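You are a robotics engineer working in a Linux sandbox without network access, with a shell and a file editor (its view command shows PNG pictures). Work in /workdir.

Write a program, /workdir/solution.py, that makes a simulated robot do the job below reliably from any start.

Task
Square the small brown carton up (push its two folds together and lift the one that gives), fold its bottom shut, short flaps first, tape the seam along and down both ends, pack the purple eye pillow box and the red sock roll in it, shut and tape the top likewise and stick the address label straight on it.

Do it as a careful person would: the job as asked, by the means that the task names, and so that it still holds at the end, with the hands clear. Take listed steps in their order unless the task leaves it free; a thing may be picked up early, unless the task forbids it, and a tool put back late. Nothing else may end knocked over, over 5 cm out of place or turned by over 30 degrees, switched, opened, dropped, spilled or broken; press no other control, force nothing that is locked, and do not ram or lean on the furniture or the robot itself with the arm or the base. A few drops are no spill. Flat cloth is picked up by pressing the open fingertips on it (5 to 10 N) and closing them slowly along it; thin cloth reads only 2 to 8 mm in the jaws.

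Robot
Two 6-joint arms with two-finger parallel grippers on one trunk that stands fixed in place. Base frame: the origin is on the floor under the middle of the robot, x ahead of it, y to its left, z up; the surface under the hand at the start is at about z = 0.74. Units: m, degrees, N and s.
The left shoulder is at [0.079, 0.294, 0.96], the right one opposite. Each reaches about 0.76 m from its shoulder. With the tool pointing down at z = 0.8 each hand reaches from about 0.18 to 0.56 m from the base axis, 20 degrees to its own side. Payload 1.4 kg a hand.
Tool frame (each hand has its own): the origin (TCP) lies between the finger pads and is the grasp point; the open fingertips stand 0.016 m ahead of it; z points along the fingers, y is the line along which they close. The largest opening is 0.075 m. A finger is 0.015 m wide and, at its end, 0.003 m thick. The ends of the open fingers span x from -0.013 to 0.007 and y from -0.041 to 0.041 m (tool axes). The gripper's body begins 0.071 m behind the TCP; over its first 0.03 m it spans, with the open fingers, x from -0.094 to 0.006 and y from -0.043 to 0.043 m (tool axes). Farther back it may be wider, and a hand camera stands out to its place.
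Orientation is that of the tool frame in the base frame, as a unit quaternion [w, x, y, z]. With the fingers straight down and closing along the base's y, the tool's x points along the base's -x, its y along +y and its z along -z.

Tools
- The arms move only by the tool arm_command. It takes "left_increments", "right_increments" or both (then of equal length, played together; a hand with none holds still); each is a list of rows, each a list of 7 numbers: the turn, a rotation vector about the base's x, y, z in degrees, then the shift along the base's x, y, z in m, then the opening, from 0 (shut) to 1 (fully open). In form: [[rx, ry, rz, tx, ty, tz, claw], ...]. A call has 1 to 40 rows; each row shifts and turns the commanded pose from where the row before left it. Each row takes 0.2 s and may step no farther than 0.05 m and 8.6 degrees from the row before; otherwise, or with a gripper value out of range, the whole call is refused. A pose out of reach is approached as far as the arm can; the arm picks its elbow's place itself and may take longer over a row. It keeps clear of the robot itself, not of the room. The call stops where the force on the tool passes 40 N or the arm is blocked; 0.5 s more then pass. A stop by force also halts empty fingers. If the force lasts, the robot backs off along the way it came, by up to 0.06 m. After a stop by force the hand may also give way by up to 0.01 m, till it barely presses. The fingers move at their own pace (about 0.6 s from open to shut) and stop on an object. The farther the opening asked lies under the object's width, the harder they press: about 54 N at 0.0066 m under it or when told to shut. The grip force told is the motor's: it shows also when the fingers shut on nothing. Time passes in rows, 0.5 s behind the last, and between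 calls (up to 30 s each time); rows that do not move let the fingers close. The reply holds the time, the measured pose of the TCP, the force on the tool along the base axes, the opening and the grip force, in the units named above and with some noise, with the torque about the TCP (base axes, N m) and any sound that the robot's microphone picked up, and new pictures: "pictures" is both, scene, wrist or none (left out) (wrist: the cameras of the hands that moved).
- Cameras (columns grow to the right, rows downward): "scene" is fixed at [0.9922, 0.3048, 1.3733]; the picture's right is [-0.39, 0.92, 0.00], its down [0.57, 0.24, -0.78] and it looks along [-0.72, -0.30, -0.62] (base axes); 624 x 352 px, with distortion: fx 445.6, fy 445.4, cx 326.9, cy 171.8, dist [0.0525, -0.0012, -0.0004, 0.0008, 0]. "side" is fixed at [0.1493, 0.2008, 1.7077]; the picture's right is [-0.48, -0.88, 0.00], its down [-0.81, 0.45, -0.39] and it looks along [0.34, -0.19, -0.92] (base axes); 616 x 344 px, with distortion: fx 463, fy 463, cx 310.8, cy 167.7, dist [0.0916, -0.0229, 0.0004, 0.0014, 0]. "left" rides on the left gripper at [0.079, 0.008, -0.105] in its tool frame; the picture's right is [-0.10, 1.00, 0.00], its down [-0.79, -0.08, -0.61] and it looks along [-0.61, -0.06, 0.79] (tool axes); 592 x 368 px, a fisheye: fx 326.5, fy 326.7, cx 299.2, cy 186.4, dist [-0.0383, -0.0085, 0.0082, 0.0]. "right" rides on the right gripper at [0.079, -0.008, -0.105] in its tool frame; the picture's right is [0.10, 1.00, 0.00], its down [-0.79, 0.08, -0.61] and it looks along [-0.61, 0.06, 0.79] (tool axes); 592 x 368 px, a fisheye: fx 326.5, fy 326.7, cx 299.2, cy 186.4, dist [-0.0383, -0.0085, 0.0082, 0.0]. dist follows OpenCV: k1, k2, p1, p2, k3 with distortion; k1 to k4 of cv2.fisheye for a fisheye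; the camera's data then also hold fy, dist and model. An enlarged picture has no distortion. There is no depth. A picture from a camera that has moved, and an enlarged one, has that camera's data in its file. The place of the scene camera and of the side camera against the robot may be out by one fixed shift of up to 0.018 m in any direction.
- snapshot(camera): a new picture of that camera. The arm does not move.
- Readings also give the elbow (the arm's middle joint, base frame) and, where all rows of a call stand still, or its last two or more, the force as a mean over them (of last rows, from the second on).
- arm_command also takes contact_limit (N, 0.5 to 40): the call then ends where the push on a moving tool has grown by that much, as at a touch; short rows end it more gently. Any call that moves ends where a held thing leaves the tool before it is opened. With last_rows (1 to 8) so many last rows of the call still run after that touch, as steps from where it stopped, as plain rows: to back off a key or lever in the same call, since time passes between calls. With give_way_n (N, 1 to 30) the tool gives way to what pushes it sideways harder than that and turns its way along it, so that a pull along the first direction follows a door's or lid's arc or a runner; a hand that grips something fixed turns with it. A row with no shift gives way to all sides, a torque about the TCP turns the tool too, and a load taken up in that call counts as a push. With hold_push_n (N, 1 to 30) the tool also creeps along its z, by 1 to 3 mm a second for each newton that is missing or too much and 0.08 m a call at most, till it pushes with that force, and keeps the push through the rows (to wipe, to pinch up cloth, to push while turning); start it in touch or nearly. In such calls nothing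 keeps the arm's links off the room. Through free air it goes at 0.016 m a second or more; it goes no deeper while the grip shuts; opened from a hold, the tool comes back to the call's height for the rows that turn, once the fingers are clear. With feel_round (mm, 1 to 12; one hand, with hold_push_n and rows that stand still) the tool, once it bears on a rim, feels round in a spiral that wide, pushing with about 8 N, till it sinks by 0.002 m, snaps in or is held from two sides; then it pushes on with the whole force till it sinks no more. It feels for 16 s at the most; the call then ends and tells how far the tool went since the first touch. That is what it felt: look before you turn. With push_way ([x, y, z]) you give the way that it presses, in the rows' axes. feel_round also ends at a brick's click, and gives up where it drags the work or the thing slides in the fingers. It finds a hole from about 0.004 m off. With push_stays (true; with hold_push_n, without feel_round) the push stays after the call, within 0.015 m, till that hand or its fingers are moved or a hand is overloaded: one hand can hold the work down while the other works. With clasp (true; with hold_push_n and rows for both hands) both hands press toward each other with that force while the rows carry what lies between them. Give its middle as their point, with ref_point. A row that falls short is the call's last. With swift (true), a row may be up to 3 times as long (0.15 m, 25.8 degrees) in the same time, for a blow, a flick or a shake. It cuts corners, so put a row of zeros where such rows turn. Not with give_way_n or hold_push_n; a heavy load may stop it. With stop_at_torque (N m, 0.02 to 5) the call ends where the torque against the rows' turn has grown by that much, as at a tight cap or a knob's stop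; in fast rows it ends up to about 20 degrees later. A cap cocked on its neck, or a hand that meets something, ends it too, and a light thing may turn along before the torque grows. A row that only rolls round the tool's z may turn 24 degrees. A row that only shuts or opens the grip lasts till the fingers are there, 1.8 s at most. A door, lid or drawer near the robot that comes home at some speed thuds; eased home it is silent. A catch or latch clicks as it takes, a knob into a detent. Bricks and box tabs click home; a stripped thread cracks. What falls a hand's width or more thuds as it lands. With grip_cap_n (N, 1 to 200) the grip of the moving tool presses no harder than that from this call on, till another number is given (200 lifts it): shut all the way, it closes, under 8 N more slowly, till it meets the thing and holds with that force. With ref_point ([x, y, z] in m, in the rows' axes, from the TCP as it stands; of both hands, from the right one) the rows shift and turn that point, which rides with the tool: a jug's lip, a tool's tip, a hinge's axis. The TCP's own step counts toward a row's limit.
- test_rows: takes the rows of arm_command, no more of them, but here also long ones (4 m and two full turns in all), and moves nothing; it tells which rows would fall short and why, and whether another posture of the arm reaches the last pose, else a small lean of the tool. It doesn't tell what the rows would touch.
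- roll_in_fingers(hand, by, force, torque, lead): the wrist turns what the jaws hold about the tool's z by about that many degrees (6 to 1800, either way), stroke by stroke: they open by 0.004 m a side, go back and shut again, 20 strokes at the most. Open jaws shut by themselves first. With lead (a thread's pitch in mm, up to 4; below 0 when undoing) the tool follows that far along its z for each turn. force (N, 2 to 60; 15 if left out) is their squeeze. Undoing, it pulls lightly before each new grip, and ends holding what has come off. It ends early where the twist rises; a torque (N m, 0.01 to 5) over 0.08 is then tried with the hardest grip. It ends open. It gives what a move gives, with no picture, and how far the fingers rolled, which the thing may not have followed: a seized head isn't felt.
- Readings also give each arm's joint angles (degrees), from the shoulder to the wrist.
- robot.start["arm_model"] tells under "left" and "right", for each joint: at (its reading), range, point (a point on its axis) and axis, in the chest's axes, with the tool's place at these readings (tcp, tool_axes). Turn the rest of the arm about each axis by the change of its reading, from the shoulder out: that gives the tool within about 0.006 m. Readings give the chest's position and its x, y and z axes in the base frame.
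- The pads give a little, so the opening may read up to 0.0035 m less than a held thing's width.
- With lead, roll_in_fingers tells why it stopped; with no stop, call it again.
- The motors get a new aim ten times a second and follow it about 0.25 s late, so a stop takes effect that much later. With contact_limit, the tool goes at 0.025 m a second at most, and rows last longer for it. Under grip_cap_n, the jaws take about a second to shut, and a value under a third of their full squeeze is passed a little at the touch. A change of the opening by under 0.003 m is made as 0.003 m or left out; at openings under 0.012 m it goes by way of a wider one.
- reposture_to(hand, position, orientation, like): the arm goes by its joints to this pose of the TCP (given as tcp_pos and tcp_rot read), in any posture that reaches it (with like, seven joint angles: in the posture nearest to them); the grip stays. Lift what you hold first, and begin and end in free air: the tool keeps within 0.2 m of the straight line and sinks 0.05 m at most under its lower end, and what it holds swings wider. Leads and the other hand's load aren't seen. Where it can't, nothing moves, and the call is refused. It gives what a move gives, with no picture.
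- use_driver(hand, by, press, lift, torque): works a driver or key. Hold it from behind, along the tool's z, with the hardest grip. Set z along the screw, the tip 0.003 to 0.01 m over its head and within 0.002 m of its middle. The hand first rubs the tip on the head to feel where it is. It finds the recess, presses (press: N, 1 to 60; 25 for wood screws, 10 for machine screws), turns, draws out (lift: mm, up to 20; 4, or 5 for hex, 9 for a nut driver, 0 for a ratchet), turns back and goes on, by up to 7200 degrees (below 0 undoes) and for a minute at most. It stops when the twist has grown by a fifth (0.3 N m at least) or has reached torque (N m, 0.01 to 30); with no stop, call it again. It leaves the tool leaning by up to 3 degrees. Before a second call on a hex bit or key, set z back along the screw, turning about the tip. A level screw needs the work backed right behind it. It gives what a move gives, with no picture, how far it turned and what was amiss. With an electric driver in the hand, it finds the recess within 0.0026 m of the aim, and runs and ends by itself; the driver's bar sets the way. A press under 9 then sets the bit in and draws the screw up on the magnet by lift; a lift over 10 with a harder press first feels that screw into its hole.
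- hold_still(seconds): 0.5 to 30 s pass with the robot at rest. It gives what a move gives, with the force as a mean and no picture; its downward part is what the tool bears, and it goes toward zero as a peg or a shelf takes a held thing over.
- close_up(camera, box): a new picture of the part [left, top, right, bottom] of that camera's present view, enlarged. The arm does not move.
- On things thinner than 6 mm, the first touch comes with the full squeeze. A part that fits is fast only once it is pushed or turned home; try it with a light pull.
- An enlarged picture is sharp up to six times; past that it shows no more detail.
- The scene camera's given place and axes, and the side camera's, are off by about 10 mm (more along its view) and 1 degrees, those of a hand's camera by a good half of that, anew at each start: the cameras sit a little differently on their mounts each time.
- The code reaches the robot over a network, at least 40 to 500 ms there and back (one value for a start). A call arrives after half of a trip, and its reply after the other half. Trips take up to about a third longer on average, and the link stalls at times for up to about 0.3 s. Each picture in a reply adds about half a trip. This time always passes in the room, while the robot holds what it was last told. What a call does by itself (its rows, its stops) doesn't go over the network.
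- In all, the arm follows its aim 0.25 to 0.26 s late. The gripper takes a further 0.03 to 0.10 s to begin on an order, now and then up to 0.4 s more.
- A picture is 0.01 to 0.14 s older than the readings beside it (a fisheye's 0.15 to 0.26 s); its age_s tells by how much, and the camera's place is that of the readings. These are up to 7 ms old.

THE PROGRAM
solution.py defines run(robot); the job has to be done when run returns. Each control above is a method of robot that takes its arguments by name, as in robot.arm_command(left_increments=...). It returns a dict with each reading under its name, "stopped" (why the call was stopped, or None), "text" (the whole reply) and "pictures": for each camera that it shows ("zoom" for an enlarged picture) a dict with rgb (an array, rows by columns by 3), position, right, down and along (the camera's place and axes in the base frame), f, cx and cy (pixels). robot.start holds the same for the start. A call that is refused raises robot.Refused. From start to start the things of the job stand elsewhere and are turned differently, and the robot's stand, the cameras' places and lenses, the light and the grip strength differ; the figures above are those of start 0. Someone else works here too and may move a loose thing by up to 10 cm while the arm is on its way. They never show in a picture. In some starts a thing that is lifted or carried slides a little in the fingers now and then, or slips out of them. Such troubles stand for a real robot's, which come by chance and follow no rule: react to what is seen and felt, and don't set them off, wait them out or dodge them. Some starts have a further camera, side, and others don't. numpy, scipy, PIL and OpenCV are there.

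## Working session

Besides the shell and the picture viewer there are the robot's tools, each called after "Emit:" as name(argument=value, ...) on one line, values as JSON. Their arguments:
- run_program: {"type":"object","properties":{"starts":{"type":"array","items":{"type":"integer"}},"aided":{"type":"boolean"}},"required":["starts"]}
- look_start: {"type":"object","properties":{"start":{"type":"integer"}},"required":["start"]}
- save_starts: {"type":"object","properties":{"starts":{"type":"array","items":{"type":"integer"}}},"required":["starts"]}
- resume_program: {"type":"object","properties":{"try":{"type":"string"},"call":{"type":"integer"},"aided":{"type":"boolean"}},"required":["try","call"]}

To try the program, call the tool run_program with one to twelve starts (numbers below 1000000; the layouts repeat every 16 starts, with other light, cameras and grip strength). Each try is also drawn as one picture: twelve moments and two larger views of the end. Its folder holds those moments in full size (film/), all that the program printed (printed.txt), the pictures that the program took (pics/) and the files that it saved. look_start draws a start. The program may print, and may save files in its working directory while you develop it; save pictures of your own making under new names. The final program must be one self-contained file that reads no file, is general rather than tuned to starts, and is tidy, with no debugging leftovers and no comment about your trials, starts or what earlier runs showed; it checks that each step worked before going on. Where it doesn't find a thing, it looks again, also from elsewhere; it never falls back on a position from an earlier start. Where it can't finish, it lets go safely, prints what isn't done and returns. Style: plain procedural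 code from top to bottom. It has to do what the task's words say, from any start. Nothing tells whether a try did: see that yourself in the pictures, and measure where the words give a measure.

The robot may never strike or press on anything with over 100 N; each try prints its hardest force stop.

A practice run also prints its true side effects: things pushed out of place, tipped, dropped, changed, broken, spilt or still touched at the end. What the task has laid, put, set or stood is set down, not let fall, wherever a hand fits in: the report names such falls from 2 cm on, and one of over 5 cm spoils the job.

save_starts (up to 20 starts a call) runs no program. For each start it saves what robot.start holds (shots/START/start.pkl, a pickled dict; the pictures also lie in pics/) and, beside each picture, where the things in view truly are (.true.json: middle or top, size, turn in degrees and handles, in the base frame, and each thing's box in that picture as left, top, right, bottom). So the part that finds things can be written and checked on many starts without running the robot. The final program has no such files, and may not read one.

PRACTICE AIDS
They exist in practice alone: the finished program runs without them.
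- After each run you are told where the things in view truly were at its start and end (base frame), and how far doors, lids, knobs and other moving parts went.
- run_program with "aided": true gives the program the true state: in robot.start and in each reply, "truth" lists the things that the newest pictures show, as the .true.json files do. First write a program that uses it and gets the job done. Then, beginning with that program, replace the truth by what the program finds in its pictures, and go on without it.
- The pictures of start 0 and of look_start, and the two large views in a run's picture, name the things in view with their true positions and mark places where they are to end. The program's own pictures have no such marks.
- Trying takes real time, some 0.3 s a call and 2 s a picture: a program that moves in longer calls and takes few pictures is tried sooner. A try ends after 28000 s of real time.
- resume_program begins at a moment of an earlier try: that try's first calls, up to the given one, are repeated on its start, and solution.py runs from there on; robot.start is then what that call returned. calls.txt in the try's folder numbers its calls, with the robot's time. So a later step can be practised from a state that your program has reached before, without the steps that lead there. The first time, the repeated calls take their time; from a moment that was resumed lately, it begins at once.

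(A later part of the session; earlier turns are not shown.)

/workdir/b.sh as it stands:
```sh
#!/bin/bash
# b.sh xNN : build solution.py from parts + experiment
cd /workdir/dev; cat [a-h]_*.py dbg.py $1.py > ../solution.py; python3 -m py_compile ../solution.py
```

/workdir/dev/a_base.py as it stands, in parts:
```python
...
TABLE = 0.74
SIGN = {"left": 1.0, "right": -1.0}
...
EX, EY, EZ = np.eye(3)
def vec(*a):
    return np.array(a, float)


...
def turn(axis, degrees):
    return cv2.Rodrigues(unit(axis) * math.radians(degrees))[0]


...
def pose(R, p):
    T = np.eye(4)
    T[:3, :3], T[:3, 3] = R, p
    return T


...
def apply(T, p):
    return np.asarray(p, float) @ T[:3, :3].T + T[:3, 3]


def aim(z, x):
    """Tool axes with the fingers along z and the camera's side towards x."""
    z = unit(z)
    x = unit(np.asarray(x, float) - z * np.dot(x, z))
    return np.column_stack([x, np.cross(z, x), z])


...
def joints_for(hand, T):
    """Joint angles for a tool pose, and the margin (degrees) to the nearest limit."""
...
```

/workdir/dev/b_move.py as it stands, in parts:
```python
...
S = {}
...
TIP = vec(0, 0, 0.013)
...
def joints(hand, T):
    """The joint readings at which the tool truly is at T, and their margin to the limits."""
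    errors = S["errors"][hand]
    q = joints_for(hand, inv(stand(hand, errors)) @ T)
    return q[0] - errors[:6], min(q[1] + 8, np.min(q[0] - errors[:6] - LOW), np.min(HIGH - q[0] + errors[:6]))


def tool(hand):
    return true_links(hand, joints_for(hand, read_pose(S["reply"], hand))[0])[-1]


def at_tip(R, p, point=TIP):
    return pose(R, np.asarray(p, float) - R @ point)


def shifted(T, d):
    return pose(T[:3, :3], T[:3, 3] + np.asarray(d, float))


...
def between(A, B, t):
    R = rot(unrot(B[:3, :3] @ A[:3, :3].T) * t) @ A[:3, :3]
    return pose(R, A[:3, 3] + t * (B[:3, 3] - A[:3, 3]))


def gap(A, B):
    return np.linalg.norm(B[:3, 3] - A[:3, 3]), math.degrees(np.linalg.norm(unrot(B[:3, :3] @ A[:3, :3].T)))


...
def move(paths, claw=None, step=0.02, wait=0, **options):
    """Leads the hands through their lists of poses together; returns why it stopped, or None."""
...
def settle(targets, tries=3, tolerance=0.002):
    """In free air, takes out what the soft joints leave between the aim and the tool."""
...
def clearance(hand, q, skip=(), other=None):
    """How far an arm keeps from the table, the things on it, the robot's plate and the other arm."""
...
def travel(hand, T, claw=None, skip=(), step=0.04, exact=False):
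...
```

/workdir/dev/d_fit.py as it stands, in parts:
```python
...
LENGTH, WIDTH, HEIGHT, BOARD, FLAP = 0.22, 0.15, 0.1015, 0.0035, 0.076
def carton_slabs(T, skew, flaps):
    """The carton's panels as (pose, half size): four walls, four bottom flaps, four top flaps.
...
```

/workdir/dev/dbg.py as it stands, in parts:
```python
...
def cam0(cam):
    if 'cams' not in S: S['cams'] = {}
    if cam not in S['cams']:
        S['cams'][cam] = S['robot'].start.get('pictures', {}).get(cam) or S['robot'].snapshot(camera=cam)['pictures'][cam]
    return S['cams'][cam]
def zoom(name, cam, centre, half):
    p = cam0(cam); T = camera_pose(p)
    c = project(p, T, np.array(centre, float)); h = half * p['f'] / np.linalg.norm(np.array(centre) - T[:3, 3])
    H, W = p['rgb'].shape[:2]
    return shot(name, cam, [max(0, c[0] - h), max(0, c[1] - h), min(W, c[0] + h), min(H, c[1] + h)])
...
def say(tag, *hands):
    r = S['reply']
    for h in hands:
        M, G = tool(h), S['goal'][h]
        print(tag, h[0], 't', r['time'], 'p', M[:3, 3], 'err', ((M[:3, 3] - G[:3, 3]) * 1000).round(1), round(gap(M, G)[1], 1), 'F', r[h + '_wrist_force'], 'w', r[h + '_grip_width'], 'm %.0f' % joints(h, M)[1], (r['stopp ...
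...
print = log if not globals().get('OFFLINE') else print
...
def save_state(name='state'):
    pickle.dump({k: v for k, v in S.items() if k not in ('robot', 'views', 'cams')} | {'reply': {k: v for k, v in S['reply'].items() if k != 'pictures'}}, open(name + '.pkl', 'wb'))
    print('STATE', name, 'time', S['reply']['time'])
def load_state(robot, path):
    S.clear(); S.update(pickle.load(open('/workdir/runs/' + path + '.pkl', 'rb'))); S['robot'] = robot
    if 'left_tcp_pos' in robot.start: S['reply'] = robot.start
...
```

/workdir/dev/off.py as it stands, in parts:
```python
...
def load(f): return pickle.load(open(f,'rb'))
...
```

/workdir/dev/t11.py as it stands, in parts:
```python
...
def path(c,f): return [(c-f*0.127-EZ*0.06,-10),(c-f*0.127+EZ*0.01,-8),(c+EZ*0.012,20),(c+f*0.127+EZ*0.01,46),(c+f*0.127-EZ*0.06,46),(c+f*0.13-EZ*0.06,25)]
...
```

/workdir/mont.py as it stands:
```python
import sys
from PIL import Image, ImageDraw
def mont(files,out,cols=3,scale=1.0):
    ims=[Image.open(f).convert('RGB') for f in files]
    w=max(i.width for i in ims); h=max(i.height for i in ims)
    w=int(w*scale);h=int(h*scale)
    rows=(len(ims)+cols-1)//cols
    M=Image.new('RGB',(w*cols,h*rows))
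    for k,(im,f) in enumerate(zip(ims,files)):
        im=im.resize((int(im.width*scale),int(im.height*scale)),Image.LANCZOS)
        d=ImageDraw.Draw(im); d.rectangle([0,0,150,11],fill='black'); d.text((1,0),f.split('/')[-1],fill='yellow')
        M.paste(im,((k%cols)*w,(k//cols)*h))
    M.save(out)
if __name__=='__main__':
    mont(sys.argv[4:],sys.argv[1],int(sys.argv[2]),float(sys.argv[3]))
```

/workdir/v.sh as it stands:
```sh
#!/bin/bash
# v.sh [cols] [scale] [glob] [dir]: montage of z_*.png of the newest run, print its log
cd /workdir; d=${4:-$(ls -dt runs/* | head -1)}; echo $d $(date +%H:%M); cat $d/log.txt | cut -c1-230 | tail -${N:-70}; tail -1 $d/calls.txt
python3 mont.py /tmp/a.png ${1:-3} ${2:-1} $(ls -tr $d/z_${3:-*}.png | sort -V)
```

```bash
cd /workdir; cat dev/e_cal.py dev/off.py; cat dev/t11.py; python3 -c "
import json;d=json.load(open('shots/0/pics/000_scene.true.json'));
for t in (d if isinstance(d,list) else d['things']): print({k:v for k,v in t.items() if k!='box'})" | cut -c1-330
```

```text
# ---------------------------------------------------------------- pictures, and what the arms truly do

USUAL = np.r_[0, 0.8, 0, 0, 0, 0, 0, -1, np.zeros(10)]
SPREAD = np.r_[1.5, 1.5, 1.5, 3.5, 2, 2, 0.5, 0.4, 0.5, 10, 6, 6, 0.5, 0.5, 0.5, 5, 5, 15]
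FINGERTIPS = np.array([(0.0054, -0.0397, 0.0142), (0.0054, 0.0397, 0.0142)])


def mount(hand, errors):
    """The hand camera's pose in the tool frame."""
    s = SIGN[hand]
    u, _, v = np.linalg.svd([[-0.0975 * s, -0.7868, -0.6094], [0.9952, -0.0773 * s, -0.0593 * s], [0, -0.6122, 0.7907]])
    return pose(u @ v, (0.079, 0.0078 * s, -0.105)) @ pose(rot(np.radians(errors[12:15])), errors[15:] / 1000)


def box_corners(slab):
    return apply(slab[0], np.array([(x, y, z) for x in (-1, 1) for y in (-1, 1) for z in (-1, 1)]) * slab[1])


def make_view(hand, pic, widths, other):
    """A hand camera's picture with its true pose, how much each pixel looks like card, and what the arms hide."""
    rgb = pic["rgb"]
    q = joints_for(hand, camera_pose(pic) @ inv(mount(hand, np.zeros(18))))[0]
    T = true_links(hand, q)[-1]
    C = T @ mount(hand, S["errors"][hand])
    smooth = cv2.GaussianBlur(rgb, (0, 0), 1)
    view = dict(hand=hand, pic=pic, q=q, T=T, C=C, tint=tint(smooth), tone=np.log(rgb.astype(np.float32) + 25))
    parts = [apply(T, p) for p in gripper_parts(widths[hand])[:5]]
    parts += [apply(other[6], p) for p in gripper_parts(widths[OTHER[hand]])]
    parts += [box_corners((other[3] @ pose(np.eye(3), (0.04, 0, 0.02)), vec(0.075, 0.04, 0.06))),
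              box_corners((other[2] @ pose(np.eye(3), (0.12, 0, 0.05)), vec(0.16, 0.04, 0.045)))]
    view["arms"] = hull_mask(pic, C, parts)
    view["hidden"] = grow(view["arms"], 20).astype(np.float32)
    if hand in S["brown"]:
        rate_card(view)
    return view


def rate_card(view):
    off = (view["tint"] - S["brown"][view["hand"]]) / (0.085, 0.13)
    view["like"] = np.exp(-0.5 * (off ** 2).sum(2)).astype(np.float32)
    grey = (view["like"] < 0.1) & (off[..., 0] > -5.5) & (off[..., 0] < 0) & (view["pic"]["rgb"].max(2) < 125)
    slack = 8 if S["errors"][view["hand"]][15:].any() else 22
    view["hidden"] = grow(grow(view["arms"], slack) & grey | (cv2.erode(view["arms"], np.ones((2 * slack, 2 * slack))) > 0), 3).astype(np.float32)


def look(hand):
    pic = S["robot"].snapshot(camera=hand)["pictures"][hand]
    other = true_links(OTHER[hand], read_joints(S["reply"], OTHER[hand]))
    return make_view(hand, pic, {h: S["reply"][h + "_grip_width"] for h in SIGN}, other)


def level_map(view, image, z, cell=0.004):
    """The picture laid on a level plane, on a grid that starts at (0.1, -0.8); and where it shows anything."""
    x, y = np.meshgrid(np.arange(0.1, 0.9, cell), np.arange(-0.8, 0.8, cell), indexing="ij")
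    points = np.stack([x, y, np.full_like(x, z)], -1)
    at = project(view["pic"], view["C"], points)
    shown = (at > 1).all(2) & (at < np.array(image.shape[1::-1]) - 2).all(2) & (sample(view["hidden"], at) < 0.5)
    return sample(image.astype(np.float32), at), shown


def best_rectangle(score, size, yaws, rim=0.03, cell=0.004):
    """Middle and turn of the rectangle that has the most score within and the least round it."""
    n = int((math.hypot(*size) / 2 + rim) / cell) + 1
    x, y = np.meshgrid(*[np.arange(-n, n + 1) * cell] * 2, indexing="ij")
    best = (-np.inf,)
    for yaw in yaws:
        c, s = math.cos(math.radians(yaw)), math.sin(math.radians(yaw))
        out = np.maximum(np.abs(c * x + s * y) - size[0] / 2, np.abs(c * y - s * x) - size[1] / 2)
        kernel = ((out < 0) * 2.0 - (out < rim)) / (out < 0).sum()
        total = cv2.filter2D(score.astype(np.float32), -1, kernel.astype(np.float32), borderType=cv2.BORDER_CONSTANT)
        i, j = np.unravel_index(total.argmax(), total.shape)
        best = max(best, (total[i, j], 0.1 + i * cell, -0.8 + j * cell, yaw))
    return best


def flat_pose(x, y, yaw):
    """The frame of the flat carton whose outline has its middle at x, y."""
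    R = turn(EZ, yaw) @ np.column_stack([EY, EZ, EX])
    return pose(R, vec(x, y, TABLE + BOARD + WIDTH / 2) + R[:, 0] * WIDTH / 2)


def green_of(view):
    t = view["tint"]
    return (t[..., 0] < S["brown"].get(view["hand"], (0.3,))[0] - 0.55) & (t[..., 1] < 0.05) & (view["pic"]["rgb"][..., 1] > 35)


def find_flat_carton(views):
    """Learns the card's colour from what lies on the green mat, and finds the flat carton roughly."""
    total, count = 0, 0
    for view in views:
        green, shown = level_map(view, green_of(view), TABLE)
        green = cv2.morphologyEx(((green > 0.5) & shown).astype(np.uint8), cv2.MORPH_OPEN, np.ones((2, 2)))
        green[:25], green[160:], green[:, :110], green[:, 300:] = 0, 0, 0, 0
        if green.sum() < 300:
            continue
        within = cv2.fillConvexPoly(np.zeros_like(green), cv2.convexHull(cv2.findNonZero(green)), 1) > 0
        colour = level_map(view, view["tint"], TABLE)[0][within & shown & ~grow(green, 3)]
        S["brown"][view["hand"]] = np.median(colour[colour[:, 0] - colour[:, 1] > np.median(colour[:, 0] - colour[:, 1]) - 0.05], 0)
        rate_card(view)
        like, shown = level_map(view, view["like"] * (view["like"] > 0.4), TABLE + 0.01)
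        total = total + np.where(grow(within, 16), like - 0.3, -0.1) * shown
        count = count + shown
    if len(S["brown"]) < 2:
        return None
    found = best_rectangle(total / np.maximum(count, 1), (HEIGHT + 2 * FLAP, LENGTH + WIDTH), range(-45, 46, 3))
    return found[1:] if found[0] > 0.25 else None


def see_fingertips(hand, views):
    """The open fingertips' pixels, from the mean of pictures with changing backgrounds."""
    mean = np.mean([v["pic"]["rgb"][..., :2].mean(2) for v in views], 0).astype(np.float32)
    tips = []
    for u, v in project(views[0]["pic"], mount(hand, np.zeros(18)), FINGERTIPS).astype(int):
        window = mean[v - 55:v + 65, u - 55:u + 55]
        limit = (np.percentile(window[-25:], 15) + np.median(window[:55])) / 2
        dark = (cv2.resize(window, None, fx=4, fy=4, interpolation=cv2.INTER_CUBIC) < limit).astype(np.uint8)
        _, labels, boxes, _ = cv2.connectedComponentsWithStats(cv2.morphologyEx(dark, cv2.MORPH_OPEN, np.ones((5, 5))))
        k = np.bincount(labels[-1][labels[-1] > 0]).argmax()
        top = boxes[k, 1]
        tips.append((u - 55.5 + (np.flatnonzero(labels[top + 6] == k).mean() + 0.5) / 4, v - 55.5 + top / 4))
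    return np.array(tips)


def camera_on(view, slabs, reaches):
    """Where the camera must be for the slabs to lie on the picture, and how firmly that is known."""
    def camera(x):
        return view["C"] @ pose(rot(x[:3]), x[3:])
    x, share = fit_edges([view], lambda x: (slabs, [camera(x)]), np.zeros(6), [0.06] * 3 + [0.015] * 3, reaches)
    C = camera(x)
    edges = find_edges(view, C, slabs, 3)
    if share < 0.5:
        return None
    edges = {k: v[(edges["weight"] > 0) & (np.abs(edges["offset"]) < 1.5)] for k, v in edges.items()}
    r = edge_misses(view, C, slabs, edges)
    J = np.column_stack([(edge_misses(view, C @ pose(rot(d[:3]), d[3:]), slabs, edges) - r) / 1e-5 for d in np.eye(6) * 1e-5])
    doubt = np.linalg.inv(J.T @ J / 8 + np.eye(6)) + np.diag([0.002] * 3 + [0.0007] * 3) ** 2
    return C, np.linalg.cholesky(np.linalg.inv(doubt)).T


def solve_errors(views, tips, place, doubt=(0.03, 0.03, 5)):
    """Fits both arms' errors and the flat carton's place to the cameras' poses against the carton."""
    views = [v for v in views if v.get("against")]

    def misses(x):
        errors = {"left": USUAL + x[:18] * SPREAD, "right": USUAL + x[18:36] * SPREAD}
        carton = flat_pose(*(place + x[36:] * doubt))
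        out = [x]
        for v in views:
            e = errors[v["hand"]]
            E = inv(carton @ v["against"][0]) @ true_links(v["hand"], v["q"], e)[-1] @ mount(v["hand"], e)
            r = v["against"][1] @ np.r_[unrot(E[:3, :3]), E[:3, 3]]
            out.append(r / (1 + r @ r / 30) ** 0.25)
        for h, (pic, pixels) in tips.items():
            out.append((project(pic, mount(h, errors[h]), FINGERTIPS) - pixels).ravel() / 0.7)
        return np.concatenate(out)
    x = least_squares(misses, np.zeros(39), ftol=1e-4).x
    S["errors"] = {"left": USUAL + x[:18] * SPREAD, "right": USUAL + x[18:36] * SPREAD}
    S["goal"] = {h: tool(h) for h in SIGN}
    return place + x[36:] * doubt


def viewpoints(hand, target, count, chance):
    """Tool poses in widely differing postures whose camera has the target in the upper middle of its picture."""
    found = []
    while len(found) < 60:
        q = chance.uniform((-15, -25, 35, 0, 35, -105), (70, 65, 150, 82, 145, 105))
        T = links(hand, q)[-1]
        d = apply(inv(T @ mount(hand, np.zeros(18))), target)
        far = np.linalg.norm(d)
        if (0.29 < far < 0.42 and abs(d[0]) < 0.2 * far and -0.33 * far < d[1] < -0.12 * far and d[2] > 0
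                and T[2, 3] > 0.88 and SIGN[hand] * T[1, 3] > -0.12 and clearance(hand, q) > 0.04):
            found.append(q)
    chosen = [joints(hand, S["goal"][hand])[0]]
    for _ in range(count):
        chosen.append(max(found, key=lambda q: min(np.linalg.norm((q - c) * (1, 1, 1, 1, 1, 0.4)) for c in chosen)))
    order = [chosen.pop(0)]
    while chosen:
        order.append(chosen.pop(int(np.argmin([np.abs((q - order[-1]) * (1, 1, 1, 1, 1, 0.6)).max() for q in chosen]))))
    return order[1:]


def rest_pose(hand):
    return links(hand, vec(-25, -25, 125, 55, 90, 0))[-1]


def calibrate(given=None):
    """Looks at the flat carton from many postures to learn each arm's errors; returns the carton's place."""
    S["things"]["leaflet"] = [(pose(turn(EY, 18), (0.66, 0.02, 0.87)), vec(0.04, 0.35, 0.15))]
    S["things"]["clutter"] = [(pose(np.eye(3), (0.5, 0, TABLE)), vec(0.3, 0.8, 0.08))]
    views = []
    for hand, q in (("left", (25, -20, 110, 70, 95, 25)), ("right", (25, -20, 110, 70, 95, 25))):
        travel(hand, links(hand, vec(*q))[-1], 1.0)
    views = [look(hand) for hand in SIGN]
    place = find_flat_carton(views)
    if place is None:
        raise Trouble("the flat carton is not to be seen")
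    place, doubt = np.array(place), (0.03, 0.03, 5)
    if given is not None:
        place, doubt = np.array(given), (0.0003, 0.0003, 0.3)
    chance, tips = np.random.default_rng(1), {}

    def measure(view, reaches):
        carton = flat_pose(*place)
        view["C"] = true_links(view["hand"], view["q"])[-1] @ mount(view["hand"], S["errors"][view["hand"]])
        seen = camera_on(view, carton_slabs(carton, 2, [0] * 8), reaches)
        view["against"] = seen and (inv(carton) @ seen[0], seen[1])

    for view in views:
        measure(view, (48, 36, 24, 16, 10, 6, 4, 3))
    for hand in SIGN:
        travel(OTHER[hand], rest_pose(OTHER[hand]))
        for k, q in enumerate(viewpoints(hand, vec(*place[:2], TABLE), 7, chance)):
            if k in (0, 2, 4):
                place = solve_errors(views, tips, place, doubt)
            travel(hand, true_links(hand, q)[-1])
            views.append(look(hand))
            measure(views[-1], (40, 28, 16, 10, 6, 4, 3))
        own = [v for v in views if v["hand"] == hand]
        tips[hand] = own[0]["pic"], see_fingertips(hand, own)
    place = solve_errors(views, tips, place, doubt)
    for view in views:
        measure(view, (10, 6, 4, 3))
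    place = solve_errors(views, tips, place, doubt)
    S["views"] = views
    if min(sum(bool(v["against"]) for v in views if v["hand"] == h) for h in SIGN) < 5:
        raise Trouble("the hands' cameras do not show the carton well enough")
    return place
import glob,pickle,sys,os,json
OFFLINE=True
for _f in sorted(glob.glob('/workdir/dev/[a-h]_*.py'))+['/workdir/dev/dbg.py']: exec(compile(open(_f).read(),_f,'exec'))
def load(f): return pickle.load(open(f,'rb'))
def sheet(ims,cols,out='/tmp/a.png',scale=1):
    ims=[cv2.resize(i,None,fx=scale,fy=scale) if scale!=1 else i for i in ims]
    h=max(i.shape[0] for i in ims); w=max(i.shape[1] for i in ims)
    M=np.zeros((h*((len(ims)+cols-1)//cols),w*cols,3),np.uint8)
    for k,i in enumerate(ims):
        if i.ndim==2: i=np.dstack([i]*3)
        M[(k//cols)*h:(k//cols)*h+i.shape[0],(k%cols)*w:(k%cols)*w+i.shape[1]]=i
    cv2.imwrite(out,M[...,::-1])
from off import *
ROLLER=vec(0.141,-0.0495,0)
def gun_at(p,f,g):
    f=unit(f); u=-EZ*math.cos(math.radians(g))-f*math.sin(math.radians(g)); w=np.cross(EZ,f); R=np.column_stack([u,np.cross(w,u),w])
    return pose(R,np.array(p)-R@ROLLER)
def path(c,f): return [(c-f*0.127-EZ*0.06,-10),(c-f*0.127+EZ*0.01,-8),(c+EZ*0.012,20),(c+f*0.127+EZ*0.01,46),(c+f*0.127-EZ*0.06,46),(c+f*0.13-EZ*0.06,25)]
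if __name__=='__main__':
  for hand in ('right','left'):
   for flip in (1,-1):
    for beta in (-40,-20,0,20,40,60):
      b=math.radians(beta); H=pose(aim((math.sin(b),0,-math.cos(b)),-EX*flip*math.cos(b)-EZ*flip*math.sin(b)),vec(-0.055,-0.0165,-0.007))
      best=[]
      for cy in np.arange(-0.12,0.13,0.06):
        for yaw in range(-180,180,15):
            f=turn(EZ,yaw)@-EX; m=99
            for top in (0.918,0.845):
              for p,g in path(vec(0.43,cy,top),f):
                m=min(m,joints_for(hand,gun_at(p,f,g)@H)[1])
                if m<-30: break
              if m<-30: break
            best.append((round(m),float(round(cy,2)),yaw))
      best.sort(reverse=True); print(hand,flip,beta,[x for x in best[:8] if x[0]>-20])
{'name': 'small brown carton', 'centre': [0.44, 0.015, 0.742], 'size': [0.22, 0.101, 0.004], 'yaw': -90.0, 'tilt': 0, 'foot_top_z': [0.74, 0.743]}
{'name': 'purple eye pillow box', 'centre': [0.338, 0.28, 0.758], 'size': [0.052, 0.125, 0.036], 'yaw': -84.0, 'tilt': 0, 'foot_top_z': [0.74, 0.776]}
{'name': 'small brown carton inside', 'top': [0.395, 0.015, 0.818], 'size': [0.208, 0.138], 'yaw': -90.0}
{'name': 'red sock roll', 'centre': [0.37, -0.32, 0.76], 'size': [0.052, 0.116, 0.04], 'yaw': -86.0, 'tilt': 0, 'foot_top_z': [0.74, 0.78]}
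{'name': 'address label', 'centre': [0.52, 0.305, 0.815], 'size': [0.076, 0.114, 0.0], 'yaw': -90.0, 'tilt': 0, 'foot_top_z': [0.814, 0.816]}
{'name': 'small brown carton back bottom flap', 'centre': [0.351, -0.135, 0.751], 'handles': [[0.321, -0.171, 0.751]], 'moves': 'turns', 'axis': [0.0, -1.0, 0.0], 'pivot': [0.389, -0.135, 0.751], 'now': 0.0, 'shut_open': [90.0, 0.0]}
{'name': 'small brown carton back wall', 'centre': [0.44, -0.135, 0.751], 'moves': 'turns', 'axis': [-1.0, 0.0, 0.0], 'pivot': [0.44, -0.245, 0.749], 'now': 178.0, 'shut_open': [90.0, 0.0]}
{'name': 'small brown carton front bottom flap', 'centre': [0.351, 0.015, 0.742], 'handles': [[0.321, 0.051, 0.742]], 'moves': 'turns', 'axis': [0.0, 1.0, 0.0], 'pivot': [0.389, 0.015, 0.742], 'now': 0.0, 'shut_open': [90.0, 0.0]}
{'name': 'small brown carton left bottom flap', 'centre': [0.355, 0.05, 0.748], 'handles': [[0.325, 0.026, 0.749]], 'moves': 'turns', 'axis': [0.0, -1.0, 0.03], 'pivot': [0.393, 0.05, 0.748], 'now': 0.0, 'shut_open': [90.0, 0.0]}
{'name': 'small brown carton left wall', 'centre': [0.44, 0.05, 0.748], 'moves': 'turns', 'axis': [-1.0, 0.0, 0.0], 'pivot': [0.44, -0.025, 0.749], 'now': 2.0, 'shut_open': [90.0, 0.0]}
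{'name': 'label feeder', 'centre': [0.546, 0.305, 0.777], 'size': [0.12, 0.118, 0.075], 'yaw': -90.0, 'tilt': 0, 'foot_top_z': [0.74, 0.815]}
{'name': 'small brown carton back top flap', 'centre': [0.529, -0.135, 0.751], 'handles': [[0.559, -0.135, 0.751]], 'moves': 'turns', 'axis': [0.0, 1.0, 0.0], 'pivot': [0.491, -0.135, 0.751], 'now': 0.0, 'shut_open': [90.0, 0.0]}
{'name': 'small brown carton right top flap', 'centre': [0.525, -0.17, 0.744], 'handles': [[0.555, -0.17, 0.744]], 'moves': 'turns', 'axis': [0.0, -1.0, 0.03], 'pivot': [0.487, -0.17, 0.744], 'now': -0.0, 'shut_open': [90.0, 0.0]}
{'name': 'small brown carton left top flap', 'centre': [0.525, 0.05, 0.748], 'handles': [[0.555, 0.05, 0.748]], 'moves': 'turns', 'axis': [0.0, 1.0, -0.03], 'pivot': [0.487, 0.05, 0.748], 'now': 0.0, 'shut_open': [90.0, 0.0]}
{'name': 'small brown carton front top flap', 'centre': [0.529, 0.015, 0.742], 'handles': [[0.559, 0.015, 0.742]], 'moves': 'turns', 'axis': [0.0, -1.0, 0.0], 'pivot': [0.491, 0.015, 0.742], 'now': 0.0, 'shut_open': [90.0, 0.0]}
{'name': 'red tape gun', 'centre': [0.459, -0.448, 0.769], 'size': [0.307, 0.125, 0.058], 'yaw': 5.0, 'tilt': 0, 'foot_top_z': [0.74, 0.798], 'handles': [[0.367, -0.473, 0.769]]}
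```

```bash
cd /workdir; cat >> dev/dbg.py <<'EOF'
NAMES=['front','left','back','right']
def true_carton(tr=None, quiet=True):
    """(T, skew, flaps) from the truth of the scene and side cameras."""
    if tr is None:
        tr = []
        for cam in ('scene', 'side'):
            try: tr += S['robot'].snapshot(camera=cam).get('truth') or []
            except Exception: pass
        S['truth'] = list({t['name']: t for t in tr}.values())
    d = {t['name'].replace('small brown carton ', ''): t for t in tr}
    old = S.get('carton') or dict(T=np.eye(4), skew=90, flaps=np.zeros(8))
    skew = d['left wall']['now'] if 'left wall' in d else 180 - d['back wall']['now'] if 'back wall' in d else old['skew']
    flaps = np.array(old['flaps'], float); A, B = [], []
    names = [f'{n} {e} flap' for e in ('bottom', 'top') for n in NAMES]
    for k, n in enumerate(names):
        if n in d: flaps[k] = d[n]['now']
    sl = carton_slabs(np.eye(4), skew, flaps)
    for k, n in enumerate(names):
        if n in d:
            T, h = sl[4 + k]; A += [apply(T, (0, 0, -h[2])), T[:3, 3]]; B += [d[n]['pivot'], d[n]['centre']]
    for k, n in ((0, 'small brown carton'), (1, 'left wall'), (2, 'back wall'), (3, 'right wall')):
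        if n in d: A.append(sl[k][0][:3, 3]); B.append(d[n]['centre'])
    A, B = np.array(A), np.array(B); u, _, v = np.linalg.svd((B - B.mean(0)).T @ (A - A.mean(0)))
    R = u @ np.diag([1, 1, np.linalg.det(u @ v)]) @ v; T = pose(R, B.mean(0) - R @ A.mean(0))
    if not quiet: print('fit', np.abs(apply(T, A) - B).max().round(4), len(A))
    return dict(T=T, skew=skew, flaps=flaps)
def tell(tag):
    c = true_carton(); T = c['T']
    print(tag, 't', S['reply']['time'], 'at', T[:3, 3].round(3), 'x', T[:3, 0].round(2), 'z', T[:3, 2].round(2), 'skew', round(c['skew'], 1), c['flaps'].round(0)); return c
def true_things():
    for t in S['truth']:
        for key, name in (('tape gun', 'gun'), ('sock roll', 'sock'), ('pillow box', 'box'), ('feeder', 'feeder')):
            if t['name'].endswith(key):
                S['things'][name] = [(pose(turn(EZ, t['yaw']), t['centre']), np.array(t['size']) / 2)]
        if t['name'].endswith('leaflet'):
            S['things']['leaflet'] = [(pose(turn(EZ, t['yaw'] + 90) @ turn(EY, 20), vec(*t['centre']) + (-0.035, 0, 0)), vec(0.012, 0.21, 0.145))]
EOF
cat > /tmp/t.py <<'EOF'
import sys; sys.path.insert(0,'/workdir/dev')
from off import *
import time
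for s in range(16):
    tr=[]
    for f in glob.glob(f'/workdir/shots/{s}/pics/*.true.json'):
        d=json.load(open(f)); tr+= d if isinstance(d,list) else d['things']
    c=true_carton(tr); T=c['T']
    mid=apply(T,(-0.075,-0.075,0)); yaw=math.degrees(math.atan2(T[1,2],T[0,2]))
    out=[]
    for hand,p,z in (('left',mid+T[:3,0]*0.197,-0.7),('right',mid-T[:3,0]*0.2,1)):
        ms=[]
        for b in (0,0.3,0.6):
            R=aim(T[:3,0]*z-EZ+T[:3,2]*b,-T[:3,2]); ms.append(round(joints_for(hand,at_tip(R,p+(0,0,-0.01)))[1]))
        out.append(ms)
    lf=[t for t in tr if t['name'].endswith('leaflet')]
    print(s,mid.round(3),round(yaw),out,lf and (lf[0]['centre'],lf[0]['size'],lf[0]['yaw'],lf[0]['tilt']))
EOF
python3 /tmp/t.py
```

```text
0 [ 0.44  -0.06   0.744] 0 [[53, 57, 48], [39, 42, 41]] []
1 [ 0.465 -0.08   0.744] -10 [[22, 54, 57], [43, 43, 44]] []
2 [0.38  0.054 0.744] 1 [[53, 49, 34], [43, 45, 36]] []
3 [0.397 0.068 0.744] -24 [[9, 38, 46], [26, 16, 10]] []
4 [ 0.44  -0.06   0.744] 0 [[53, 57, 48], [39, 42, 41]] []
5 [0.475 0.004 0.744] -9 [[21, 52, 52], [43, 46, 46]] []
6 [ 0.44  -0.01   0.744] 0 [[53, 54, 47], [43, 43, 44]] ([0.724, 0.07, 0.873], [0.42, 0.193, 0.265], -90.0, 0)
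7 [0.524 0.104 0.744] -19 [[-109, -55, 11], [51, 54, 45]] []
8 [ 0.429 -0.012  0.744] 8 [[54, 46, 33], [33, 42, 41]] ([0.74, -0.007, 0.873], [0.42, 0.193, 0.265], -84.0, 0)
9 [0.366 0.103 0.744] 0 [[49, 51, 38], [44, 43, 32]] []
10 [ 0.422 -0.024  0.744] 14 [[52, 36, 24], [19, 42, 40]] []
11 [ 0.463 -0.044  0.744] -4 [[43, 54, 58], [43, 43, 44]] []
12 [0.5   0.055 0.744] 21 [[54, 48, 35], [-98, -42, 22]] []
13 [ 0.42  -0.035  0.744] 20 [[41, 27, 17], [-22, 29, 39]] []
14 [0.394 0.088 0.744] -6 [[39, 51, 48], [45, 40, 30]] []
15 [ 0.332 -0.036  0.744] 10 [[34, 19, 8], [43, 42, 39]] ([0.662, -0.049, 0.873], [0.42, 0.193, 0.265], -90.0, 0)
```

```bash
cd /workdir; python3 mont.py /tmp/a.png 4 0.75 $(for s in 0 1 2 3 4 5 6 7 8 9 10 11 12 13 14 15; do ls shots/$s/pics/*scene.png | head -1; done)
```

```text
(no output)
```

View /tmp/a.png

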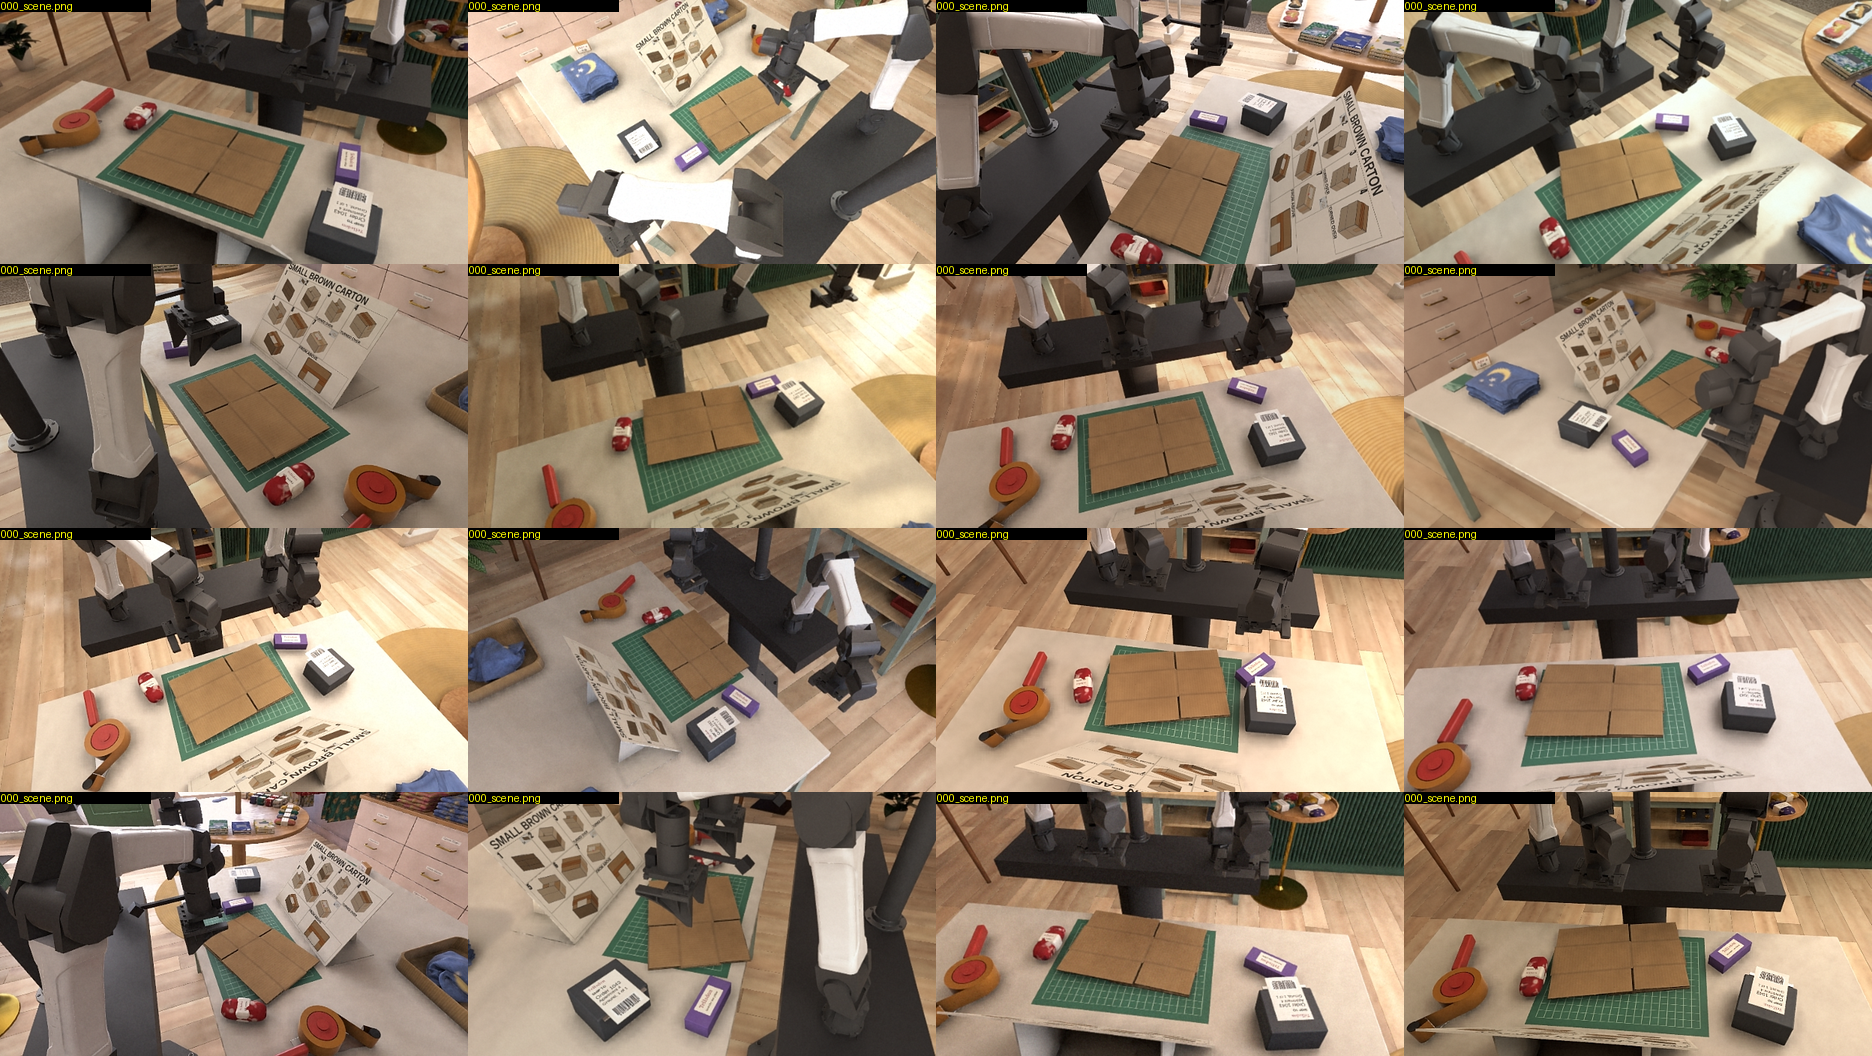

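```bash
cd /workdir; cat > dev/f_carton.py <<'EOF'


# ---------------------------------------------------------------- handling the carton

def note_carton(T=None, skew=None, flaps=None):
    carton = S.setdefault("carton", {})
    carton.update({k: v for k, v in dict(T=T, skew=skew, flaps=flaps).items() if v is not None})
    S["things"]["carton"] = carton_slabs(carton["T"], carton["skew"], carton["flaps"])


def tip(hand):
    return apply(tool(hand), TIP)


def ease(hand, poses, skip=("carton", "table", "arm")):
    """How comfortably an arm follows these poses: below 0 it cannot, 1 is ample."""
    found = [joints(hand, T) for T in poses]
    margin = min(m for _, m in found)
    jump = max([np.abs(a[0] - b[0]).max() for a, b in zip(found, found[1:])], default=0)
    if margin < 4 or jump > 70:
        return min(margin - 4, 70 - jump) / 20 - 1
    return min((margin - 4) / 20, min(clearance(hand, q, skip) for q, _ in found) / 0.02, 1) + margin / 1000


def square_up():
    """Pushes the flat carton's folds together, lifts the one that gives, and bends the walls well past square."""
    T = S["carton"]["T"]
    across, ahead = T[:3, 0], T[:3, 2]
    fold = apply(T, (LENGTH / 2, 0, 0)) * (1, 1, 0) + TABLE * EZ - 0.005 * ahead

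    def arc(angle, radius, rise=0.0):
        angle = math.radians(angle)
        return fold - across * (LENGTH + radius * math.cos(angle)) + EZ * (0.002 + radius * math.sin(angle) + rise)

    spots = {"left": fold + 0.012 * across + 0.012 * EZ, "right": fold - (LENGTH + WIDTH + 0.016) * across + 0.014 * EZ}
    R = {}
    for hand, lean in (("left", -0.7), ("right", 1.0)):
        options = [aim(across * lean - EZ + ahead * forward, -ahead) for forward in (0, 0.15, 0.3, 0.45, 0.6, 0.8)]
        points = [spots[hand] - 0.03 * EZ] + [arc(a, 0.138) for a in (45, 90, 135) if hand == "right"]
        R[hand] = max(options, key=lambda R: min(18, min(joints(hand, at_tip(R, p))[1] for p in points)))
        travel(hand, at_tip(R[hand], spots[hand] + 0.08 * EZ), 0.0 if hand == "left" else 0.09)

    def go(left, right, **options):
        for hand, (push, rise) in (("left", left), ("right", right)):
            spots[hand] = spots[hand] - SIGN[hand] * push * across + rise * EZ
        move({hand: at_tip(R[hand], spots[hand]) for hand in SIGN}, **options)

    go((0, 0), (0, 0))
    settle({hand: at_tip(R[hand], spots[hand]) for hand in SIGN})
    go((0, -0.025), (0, -0.02), step=0.005)
    go((0.02, 0), (0.035, 0), step=0.005)
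    go((0.01, 0), (0.01, 0.05), step=0.005)
    upright = dict(R)
    R = {hand: turn(ahead, -5 * SIGN[hand]) @ R[hand] for hand in SIGN}
    go((0.025, 0), (0.03, 0.012), step=0.005, wait=3)
    R = upright
    fold = fold + across * ((tip("left") - fold) @ across - 0.004)
    left = at_tip(R["left"], fold - 0.011 * across - 0.013 * EZ)
    rising = [(30, 0.115, 0.03), (45, 0.13, 0.02), (60, 0.135, 0.01), (75, 0.135), (90, 0.135), (100, 0.135)]
    move({"left": left, "right": [at_tip(R["right"], arc(*a)) for a in rising]}, step=0.008)
    move({"left": [shifted(left, 0.02 * across + 0.04 * EZ), shifted(left, 0.08 * across + 0.17 * EZ)]})
    move({"right": [at_tip(R["right"], arc(a, 0.138)) for a in range(105, 136, 6)]}, step=0.01, wait=S.get("dwell", 3))
    move({"right": [at_tip(R["right"], arc(a, 0.152, 0.008)) for a in range(125, 60, -10)]}, step=0.012)
    move({"right": shifted(S["goal"]["right"], -0.05 * across + 0.03 * EZ)})
    note_carton(shifted(T, across * ((fold - apply(T, (LENGTH / 2, 0, 0))) @ across)), 80)


def wall_grips(outward, middle):
    """Tool poses, in the carton's frame, that set both open fingertips on a wall."""
    grips = []
    for spin in range(0, 360, 30):
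        along = turn(outward, spin) @ EZ
        for lean in (20, 35, 48):
            c, s = math.cos(math.radians(lean)), math.sin(math.radians(lean))
            for side in (1, -1):
                if side > 0 or lean < 40:
                    R = aim(along * s - outward * c, -side * (outward * s + along * c))
                    grips.append((at_tip(R, middle, vec(0.007 * side, 0, 0.015)), 1 - 0.25 * abs(math.sin(math.radians(spin)))))
    return grips


def plan_carry(way):
    """The best grips on the two short walls for leading the carton through these poses, and their ease."""
    plan, worst = {}, 2
    for hand in SIGN:
        outward = EX * SIGN[hand] * np.sign(way[0][1, 0])
        options = [(min(joints(hand, T @ shifted(K, -0.01 * outward))[1] for T in way), K, worth)
                   for K, worth in wall_grips(outward, outward * (LENGTH / 2 + BOARD))]
        options = sorted(options, key=lambda o: -min(o[0], 24) * o[2])[:8]
        rated = [(ease(hand, [way[0] @ shifted(K, 0.04 * outward)] + [T @ K for T in way] + [way[-1] @ shifted(K, 0.04 * outward)],
                       ("carton", "arm")) * worth, K) for _, K, worth in options]
        best = max(rated, key=lambda o: o[0])
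        plan[hand], worst = (best[1], outward), min(worst, best[0])
    return plan, worst


def carrying_way(A, B, rise):
    top = max(A[2, 3], B[2, 3]) + rise
    lifted = [shifted(T, EZ * (top - T[2, 3])) for T in (A, B)]
    n = max(1, math.ceil(gap(A, B)[1] / 15))
    return [A] + [between(*lifted, k / n) for k in range(n + 1)] + [B]


def carry(way, plan, squeeze=0.022):
    """Clasps the carton between both hands, leads it through the poses and sets it down at the last."""
    def grips(T, out):
        return {hand: T @ shifted(K, out * outward) for hand, (K, outward) in plan.items()}

    for hand, T in grips(way[0], 0.05).items():
        travel(hand, T, 1.0)
    move(grips(way[0], 0.012), step=0.012)
    settle(grips(way[0], 0.012))
    move(grips(way[0], -squeeze), step=0.006, wait=2)
    say("clasp", *SIGN)
    held = [grips(T, -squeeze) for T in way[1:-1] + [shifted(way[-1], 0.02 * EZ)]]
    move({hand: [g[hand] for g in held] for hand in SIGN}, step=0.014)
    say("carried", *SIGN); tell("carried")
    move(grips(shifted(way[-1], -0.008 * EZ), -squeeze), step=0.005, wait=1)
    say("down", *SIGN)
    move(grips(way[-1], 0.01), step=0.008)
    move(grips(way[-1], 0.05))
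    note_carton(way[-1], 90)
EOF
cat > dev/x12.py <<'EOF'
def run(robot):
    load_state(robot,'007_start0/state'); cam0('scene')
    S['things'].pop('clutter'); c=tell('start'); true_things(); note_carton(**c)
    print(S['things'].keys())
    S['dwell']=40
    square_up(); c=tell('squared'); print(S['carton']['T'][:3,3]); note_carton(**c); true_things()
    zoom(0,'scene',c['T'][:3,3],0.3)
    save_state()
    A=c['T']; B=pose(turn(EZ,25)@np.column_stack([EY,EX,-EZ]),(0.42,-0.03,TABLE+HEIGHT/2+FLAP))
    way=carrying_way(A,B,0.045); t=time.time(); plan,e=plan_carry(way); print(plan,e,time.time()-t)
    carry(way,plan); c=tell('flipped'); note_carton(**c)
    zoom(1,'scene',c['T'][:3,3],0.3); save_state('flipped')
EOF
./b.sh x12
```

```text
(no output)
```

Emit:
resume_program(try="007_start0", call=39, aided=true)

```text
start 0: the program crashed; ended at 150 s after 36 calls; force stops 1, the hardest at 43 N; side effects: none; picture: runs/019_start0/film.png
truly, at the start (base frame, m): small brown carton middle [0.44, 0.015, 0.742], turned -90.0 degrees; purple eye pillow box middle [0.338, 0.28, 0.758], turned -84.0 degrees; small brown carton inside top [0.395, 0.015, 0.818], turned -90.0 degrees; red sock roll middle [0.37, -0.32, 0.76], turned -86.0 degrees; address label middle [0.52, 0.305, 0.815], turned -90.0 degrees; small brown carton back bottom flap middle [0.351, -0.135, 0.751], turned to 0.0 degrees (shut 90.0, open 0.0); small brown carton back wall middle [0.44, -0.135, 0.751], turned to 178.0 degrees (shut 90.0, open 0.0); small brown carton front bottom flap middle [0.351, 0.015, 0.742], turned to 0.0 degrees (shut 90.0, open 0.0); small brown carton left bottom flap middle [0.355, 0.05, 0.748], turned to 0.0 degrees (shut 90.0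, open 0.0); small brown carton left wall middle [0.44, 0.05, 0.748], turned to 2.0 degrees (shut 90.0, open 0.0); label feeder middle [0.546, 0.305, 0.777], turned -90.0 degrees; small brown carton back top flap middle [0.529, -0.135, 0.751], turned to 0.0 degrees (shut 90.0, open 0.0); small brown carton right top flap middle [0.525, -0.17, 0.744], turned to -0.0 degrees (shut 90.0, open 0.0); small brown carton left top flap middle [0.525, 0.05, 0.748], turned to 0.0 degrees (shut 90.0, open 0.0); small brown carton front top flap middle [0.529, 0.015, 0.742], turned to 0.0 degrees (shut 90.0, open 0.0); red tape gun middle [0.459, -0.448, 0.769], turned 5.0 degrees
truly, at the end (base frame, m): small brown carton middle [0.435, 0.021, 0.742], turned -90.0 degrees; purple eye pillow box middle [0.338, 0.28, 0.758], turned -84.0 degrees; small brown carton inside top [0.39, 0.021, 0.818], turned -90.0 degrees; red sock roll middle [0.37, -0.32, 0.76], turned -86.0 degrees; address label middle [0.52, 0.305, 0.815], turned -90.0 degrees; small brown carton left wall middle [0.435, 0.133, 0.819], turned to 90.5 degrees (shut 90.0, open 0.0); small brown carton right wall middle [0.434, -0.09, 0.819], turned to 90.5 degrees (shut 90.0, open 0.0); small brown carton left bottom flap middle [0.351, 0.134, 0.819], turned to -0.0 degrees (shut 90.0, open 0.0); small brown carton right top flap middle [0.519, -0.091, 0.819], turned to -0.0 degrees (shut 90.0, open 0.0); small brown carton left top flap middle [0.52, 0.132, 0.819], turned to 1.3 degrees (shut 90.0, open 0.0); small brown carton right bottom flap middle [0.349, -0.09, 0.819], turned to -0.0 degrees (shut 90.0, open 0.0); small brown carton back wall middle [0.435, 0.022, 0.895], turned to 89.5 degrees (shut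 90.0, open 0.0); small brown carton back bottom flap middle [0.346, 0.023, 0.895], turned to 0.0 degrees (shut 90.0, open 0.0); small brown carton back top flap middle [0.524, 0.022, 0.895], turned to 0.0 degrees (shut 90.0, open 0.0); small brown carton front bottom flap middle [0.346, 0.021, 0.742], turned to 0.3 degrees (shut 90.0, open 0.0); label feeder middle [0.546, 0.305, 0.777], turned -90.0 degrees
truly, parts that move: small brown carton back bottom flap turns from 90 (shut) to 0 (open) degrees: 0 at the start, 0 to 0 on the way, 0 at the end; small brown carton back wall turns from 90 (shut) to 0 (open) degrees: 178 at the start, 45.7 to 178 on the way, 89.5 at the end; small brown carton front bottom flap turns from 90 (shut) to 0 (open) degrees: 0 at the start, 0 to 0.3 on the way, 0.3 at the end; small brown carton left bottom flap turns from 90 (shut) to 0 (open) degrees: 0 at the start, 0 to 0 on the way, -0 at the end; small brown carton left wall turns from 90 (shut) to 0 (open) degrees: 2 at the start, 2 to 134.3 on the way, 90.5 at the end; small brown carton back top flap turns from 90 (shut) to 0 (open) degrees: 0 at the start, 0 to 0 on the way, 0 at the end; small brown carton right top flap turns from 90 (shut) to 0 (open) degrees: -0 at the start, -0 to -0 on the way, -0 at the end; small brown carton left top flap turns from 90 (shut) to 0 (open) degrees: 0 at the start, 0 to 1.5 on the way, 1.3 at the end
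Traceback (most recent call last):
  File "solution.py", line 1032, in run
    carry(way,plan); c=tell('flipped'); note_carton(**c)
    ~~~~~^^^^^^^^^^
  File "solution.py", line 911, in carry
    move(grips(way[-1], 0.05))
    ~~~~^^^^^^^^^^^^^^^^^^^^^^
  File "solution.py", line 186, in move
    S["reply"] = S["robot"].arm_command(**{h + "_increments": r[k:k + 40] for h, r in rows.items()}, **options)
                 ~~~~~~~~~~~~~~~~~~~~~~^^^^^^^^^^^^^^^^^^^^^^^^^^^^^^^^^^^^^^^^^^^^^^^^^^^^^^^^^^^^^^^^^^^^^^^^
Refused: row 2 steps farther than a row can; nothing moved
```

```bash
cd /workdir; ./v.sh 2 1
```

```text
runs/019_start0 21:16
start t 80.7 at [0.44  0.015 0.819] x [ 0.  1. -0.] z [ 1. -0. -0.] skew 2.0 [ 0.  0.  0.  0.  0.  0.  0. -0.]
dict_keys(['leaflet', 'box', 'sock', 'gun', 'feeder', 'carton'])
squared t 129.0 at [0.435 0.021 0.819] x [ 0.01  1.   -0.  ] z [ 1.   -0.01  0.  ] skew 90.5 [ 0. -0.  0. -0.  0.  1.  0. -0.]
[0.4401 0.0094 0.8187]
STATE state time 129.0
{'left': (array([[ 0.5736, -0.    , -0.8192,  0.1298],
       [-0.4096,  0.866 , -0.2868,  0.0014],
       [ 0.7094,  0.5   ,  0.4967, -0.0025],
       [ 0.    ,  0.    ,  0.    ,  1.    ]]), array([1., 0., 0.])), 'right': (array([[ 0.5736, -0.    ,  0.8192, -0.1298],
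       [ 0.    ,  1.    ,  0.    , -0.    ],
       [-0.8192,  0.    ,  0.5736, -0.0029],
       [ 0.    ,  0.    ,  0.    ,  1.    ]]), array([-1., -0., -0.]))} -2.429913204899843 0.10556817054748535
clasp l t 146.6 p [0.4336 0.1621 0.8221] err [ 0.6 33.4  1.9] 0.3 F [-0.4, 2.5, 2.6] w 0.0751 m 17 
clasp r t 146.6 p [ 0.4619 -0.1622  0.7997] err [ 30.5 -75.2 -19. ] 11.0 F [-0.6, 1.1, -0.3] w 0.0748 m -4 
carried l t 147.5 p [0.434  0.1609 0.833 ] err [ 58.2  92.6 -56.2] 93.2 F [1.3, 0.1, -4.4] w 0.0751 m 20 
carried r t 147.5 p [ 0.4619 -0.1622  0.7999] err [ -3.7 -34.5 -89.8] 85.2 F [0.2, 1.2, -1.3] w 0.0748 m -4 
carried t 147.5 at [0.435 0.021 0.819] x [0.01 1.   0.  ] z [ 1.   -0.01  0.  ] skew 90.5 [ 0. -0.  0. -0.  0.  1.  0. -0.]
down l t 148.9 p [0.4341 0.1609 0.8326] err [ 58.3  92.6 -28.7] 93.3 F [-0.6, 1.3, 4.8] w 0.0751 m 19 
down r t 148.9 p [ 0.4619 -0.1622  0.7999] err [ -3.7 -34.5 -61.8] 85.2 F [-1.5, 0.1, -1.0] w 0.0748 m -4 
74 149.8 s arm_command
```

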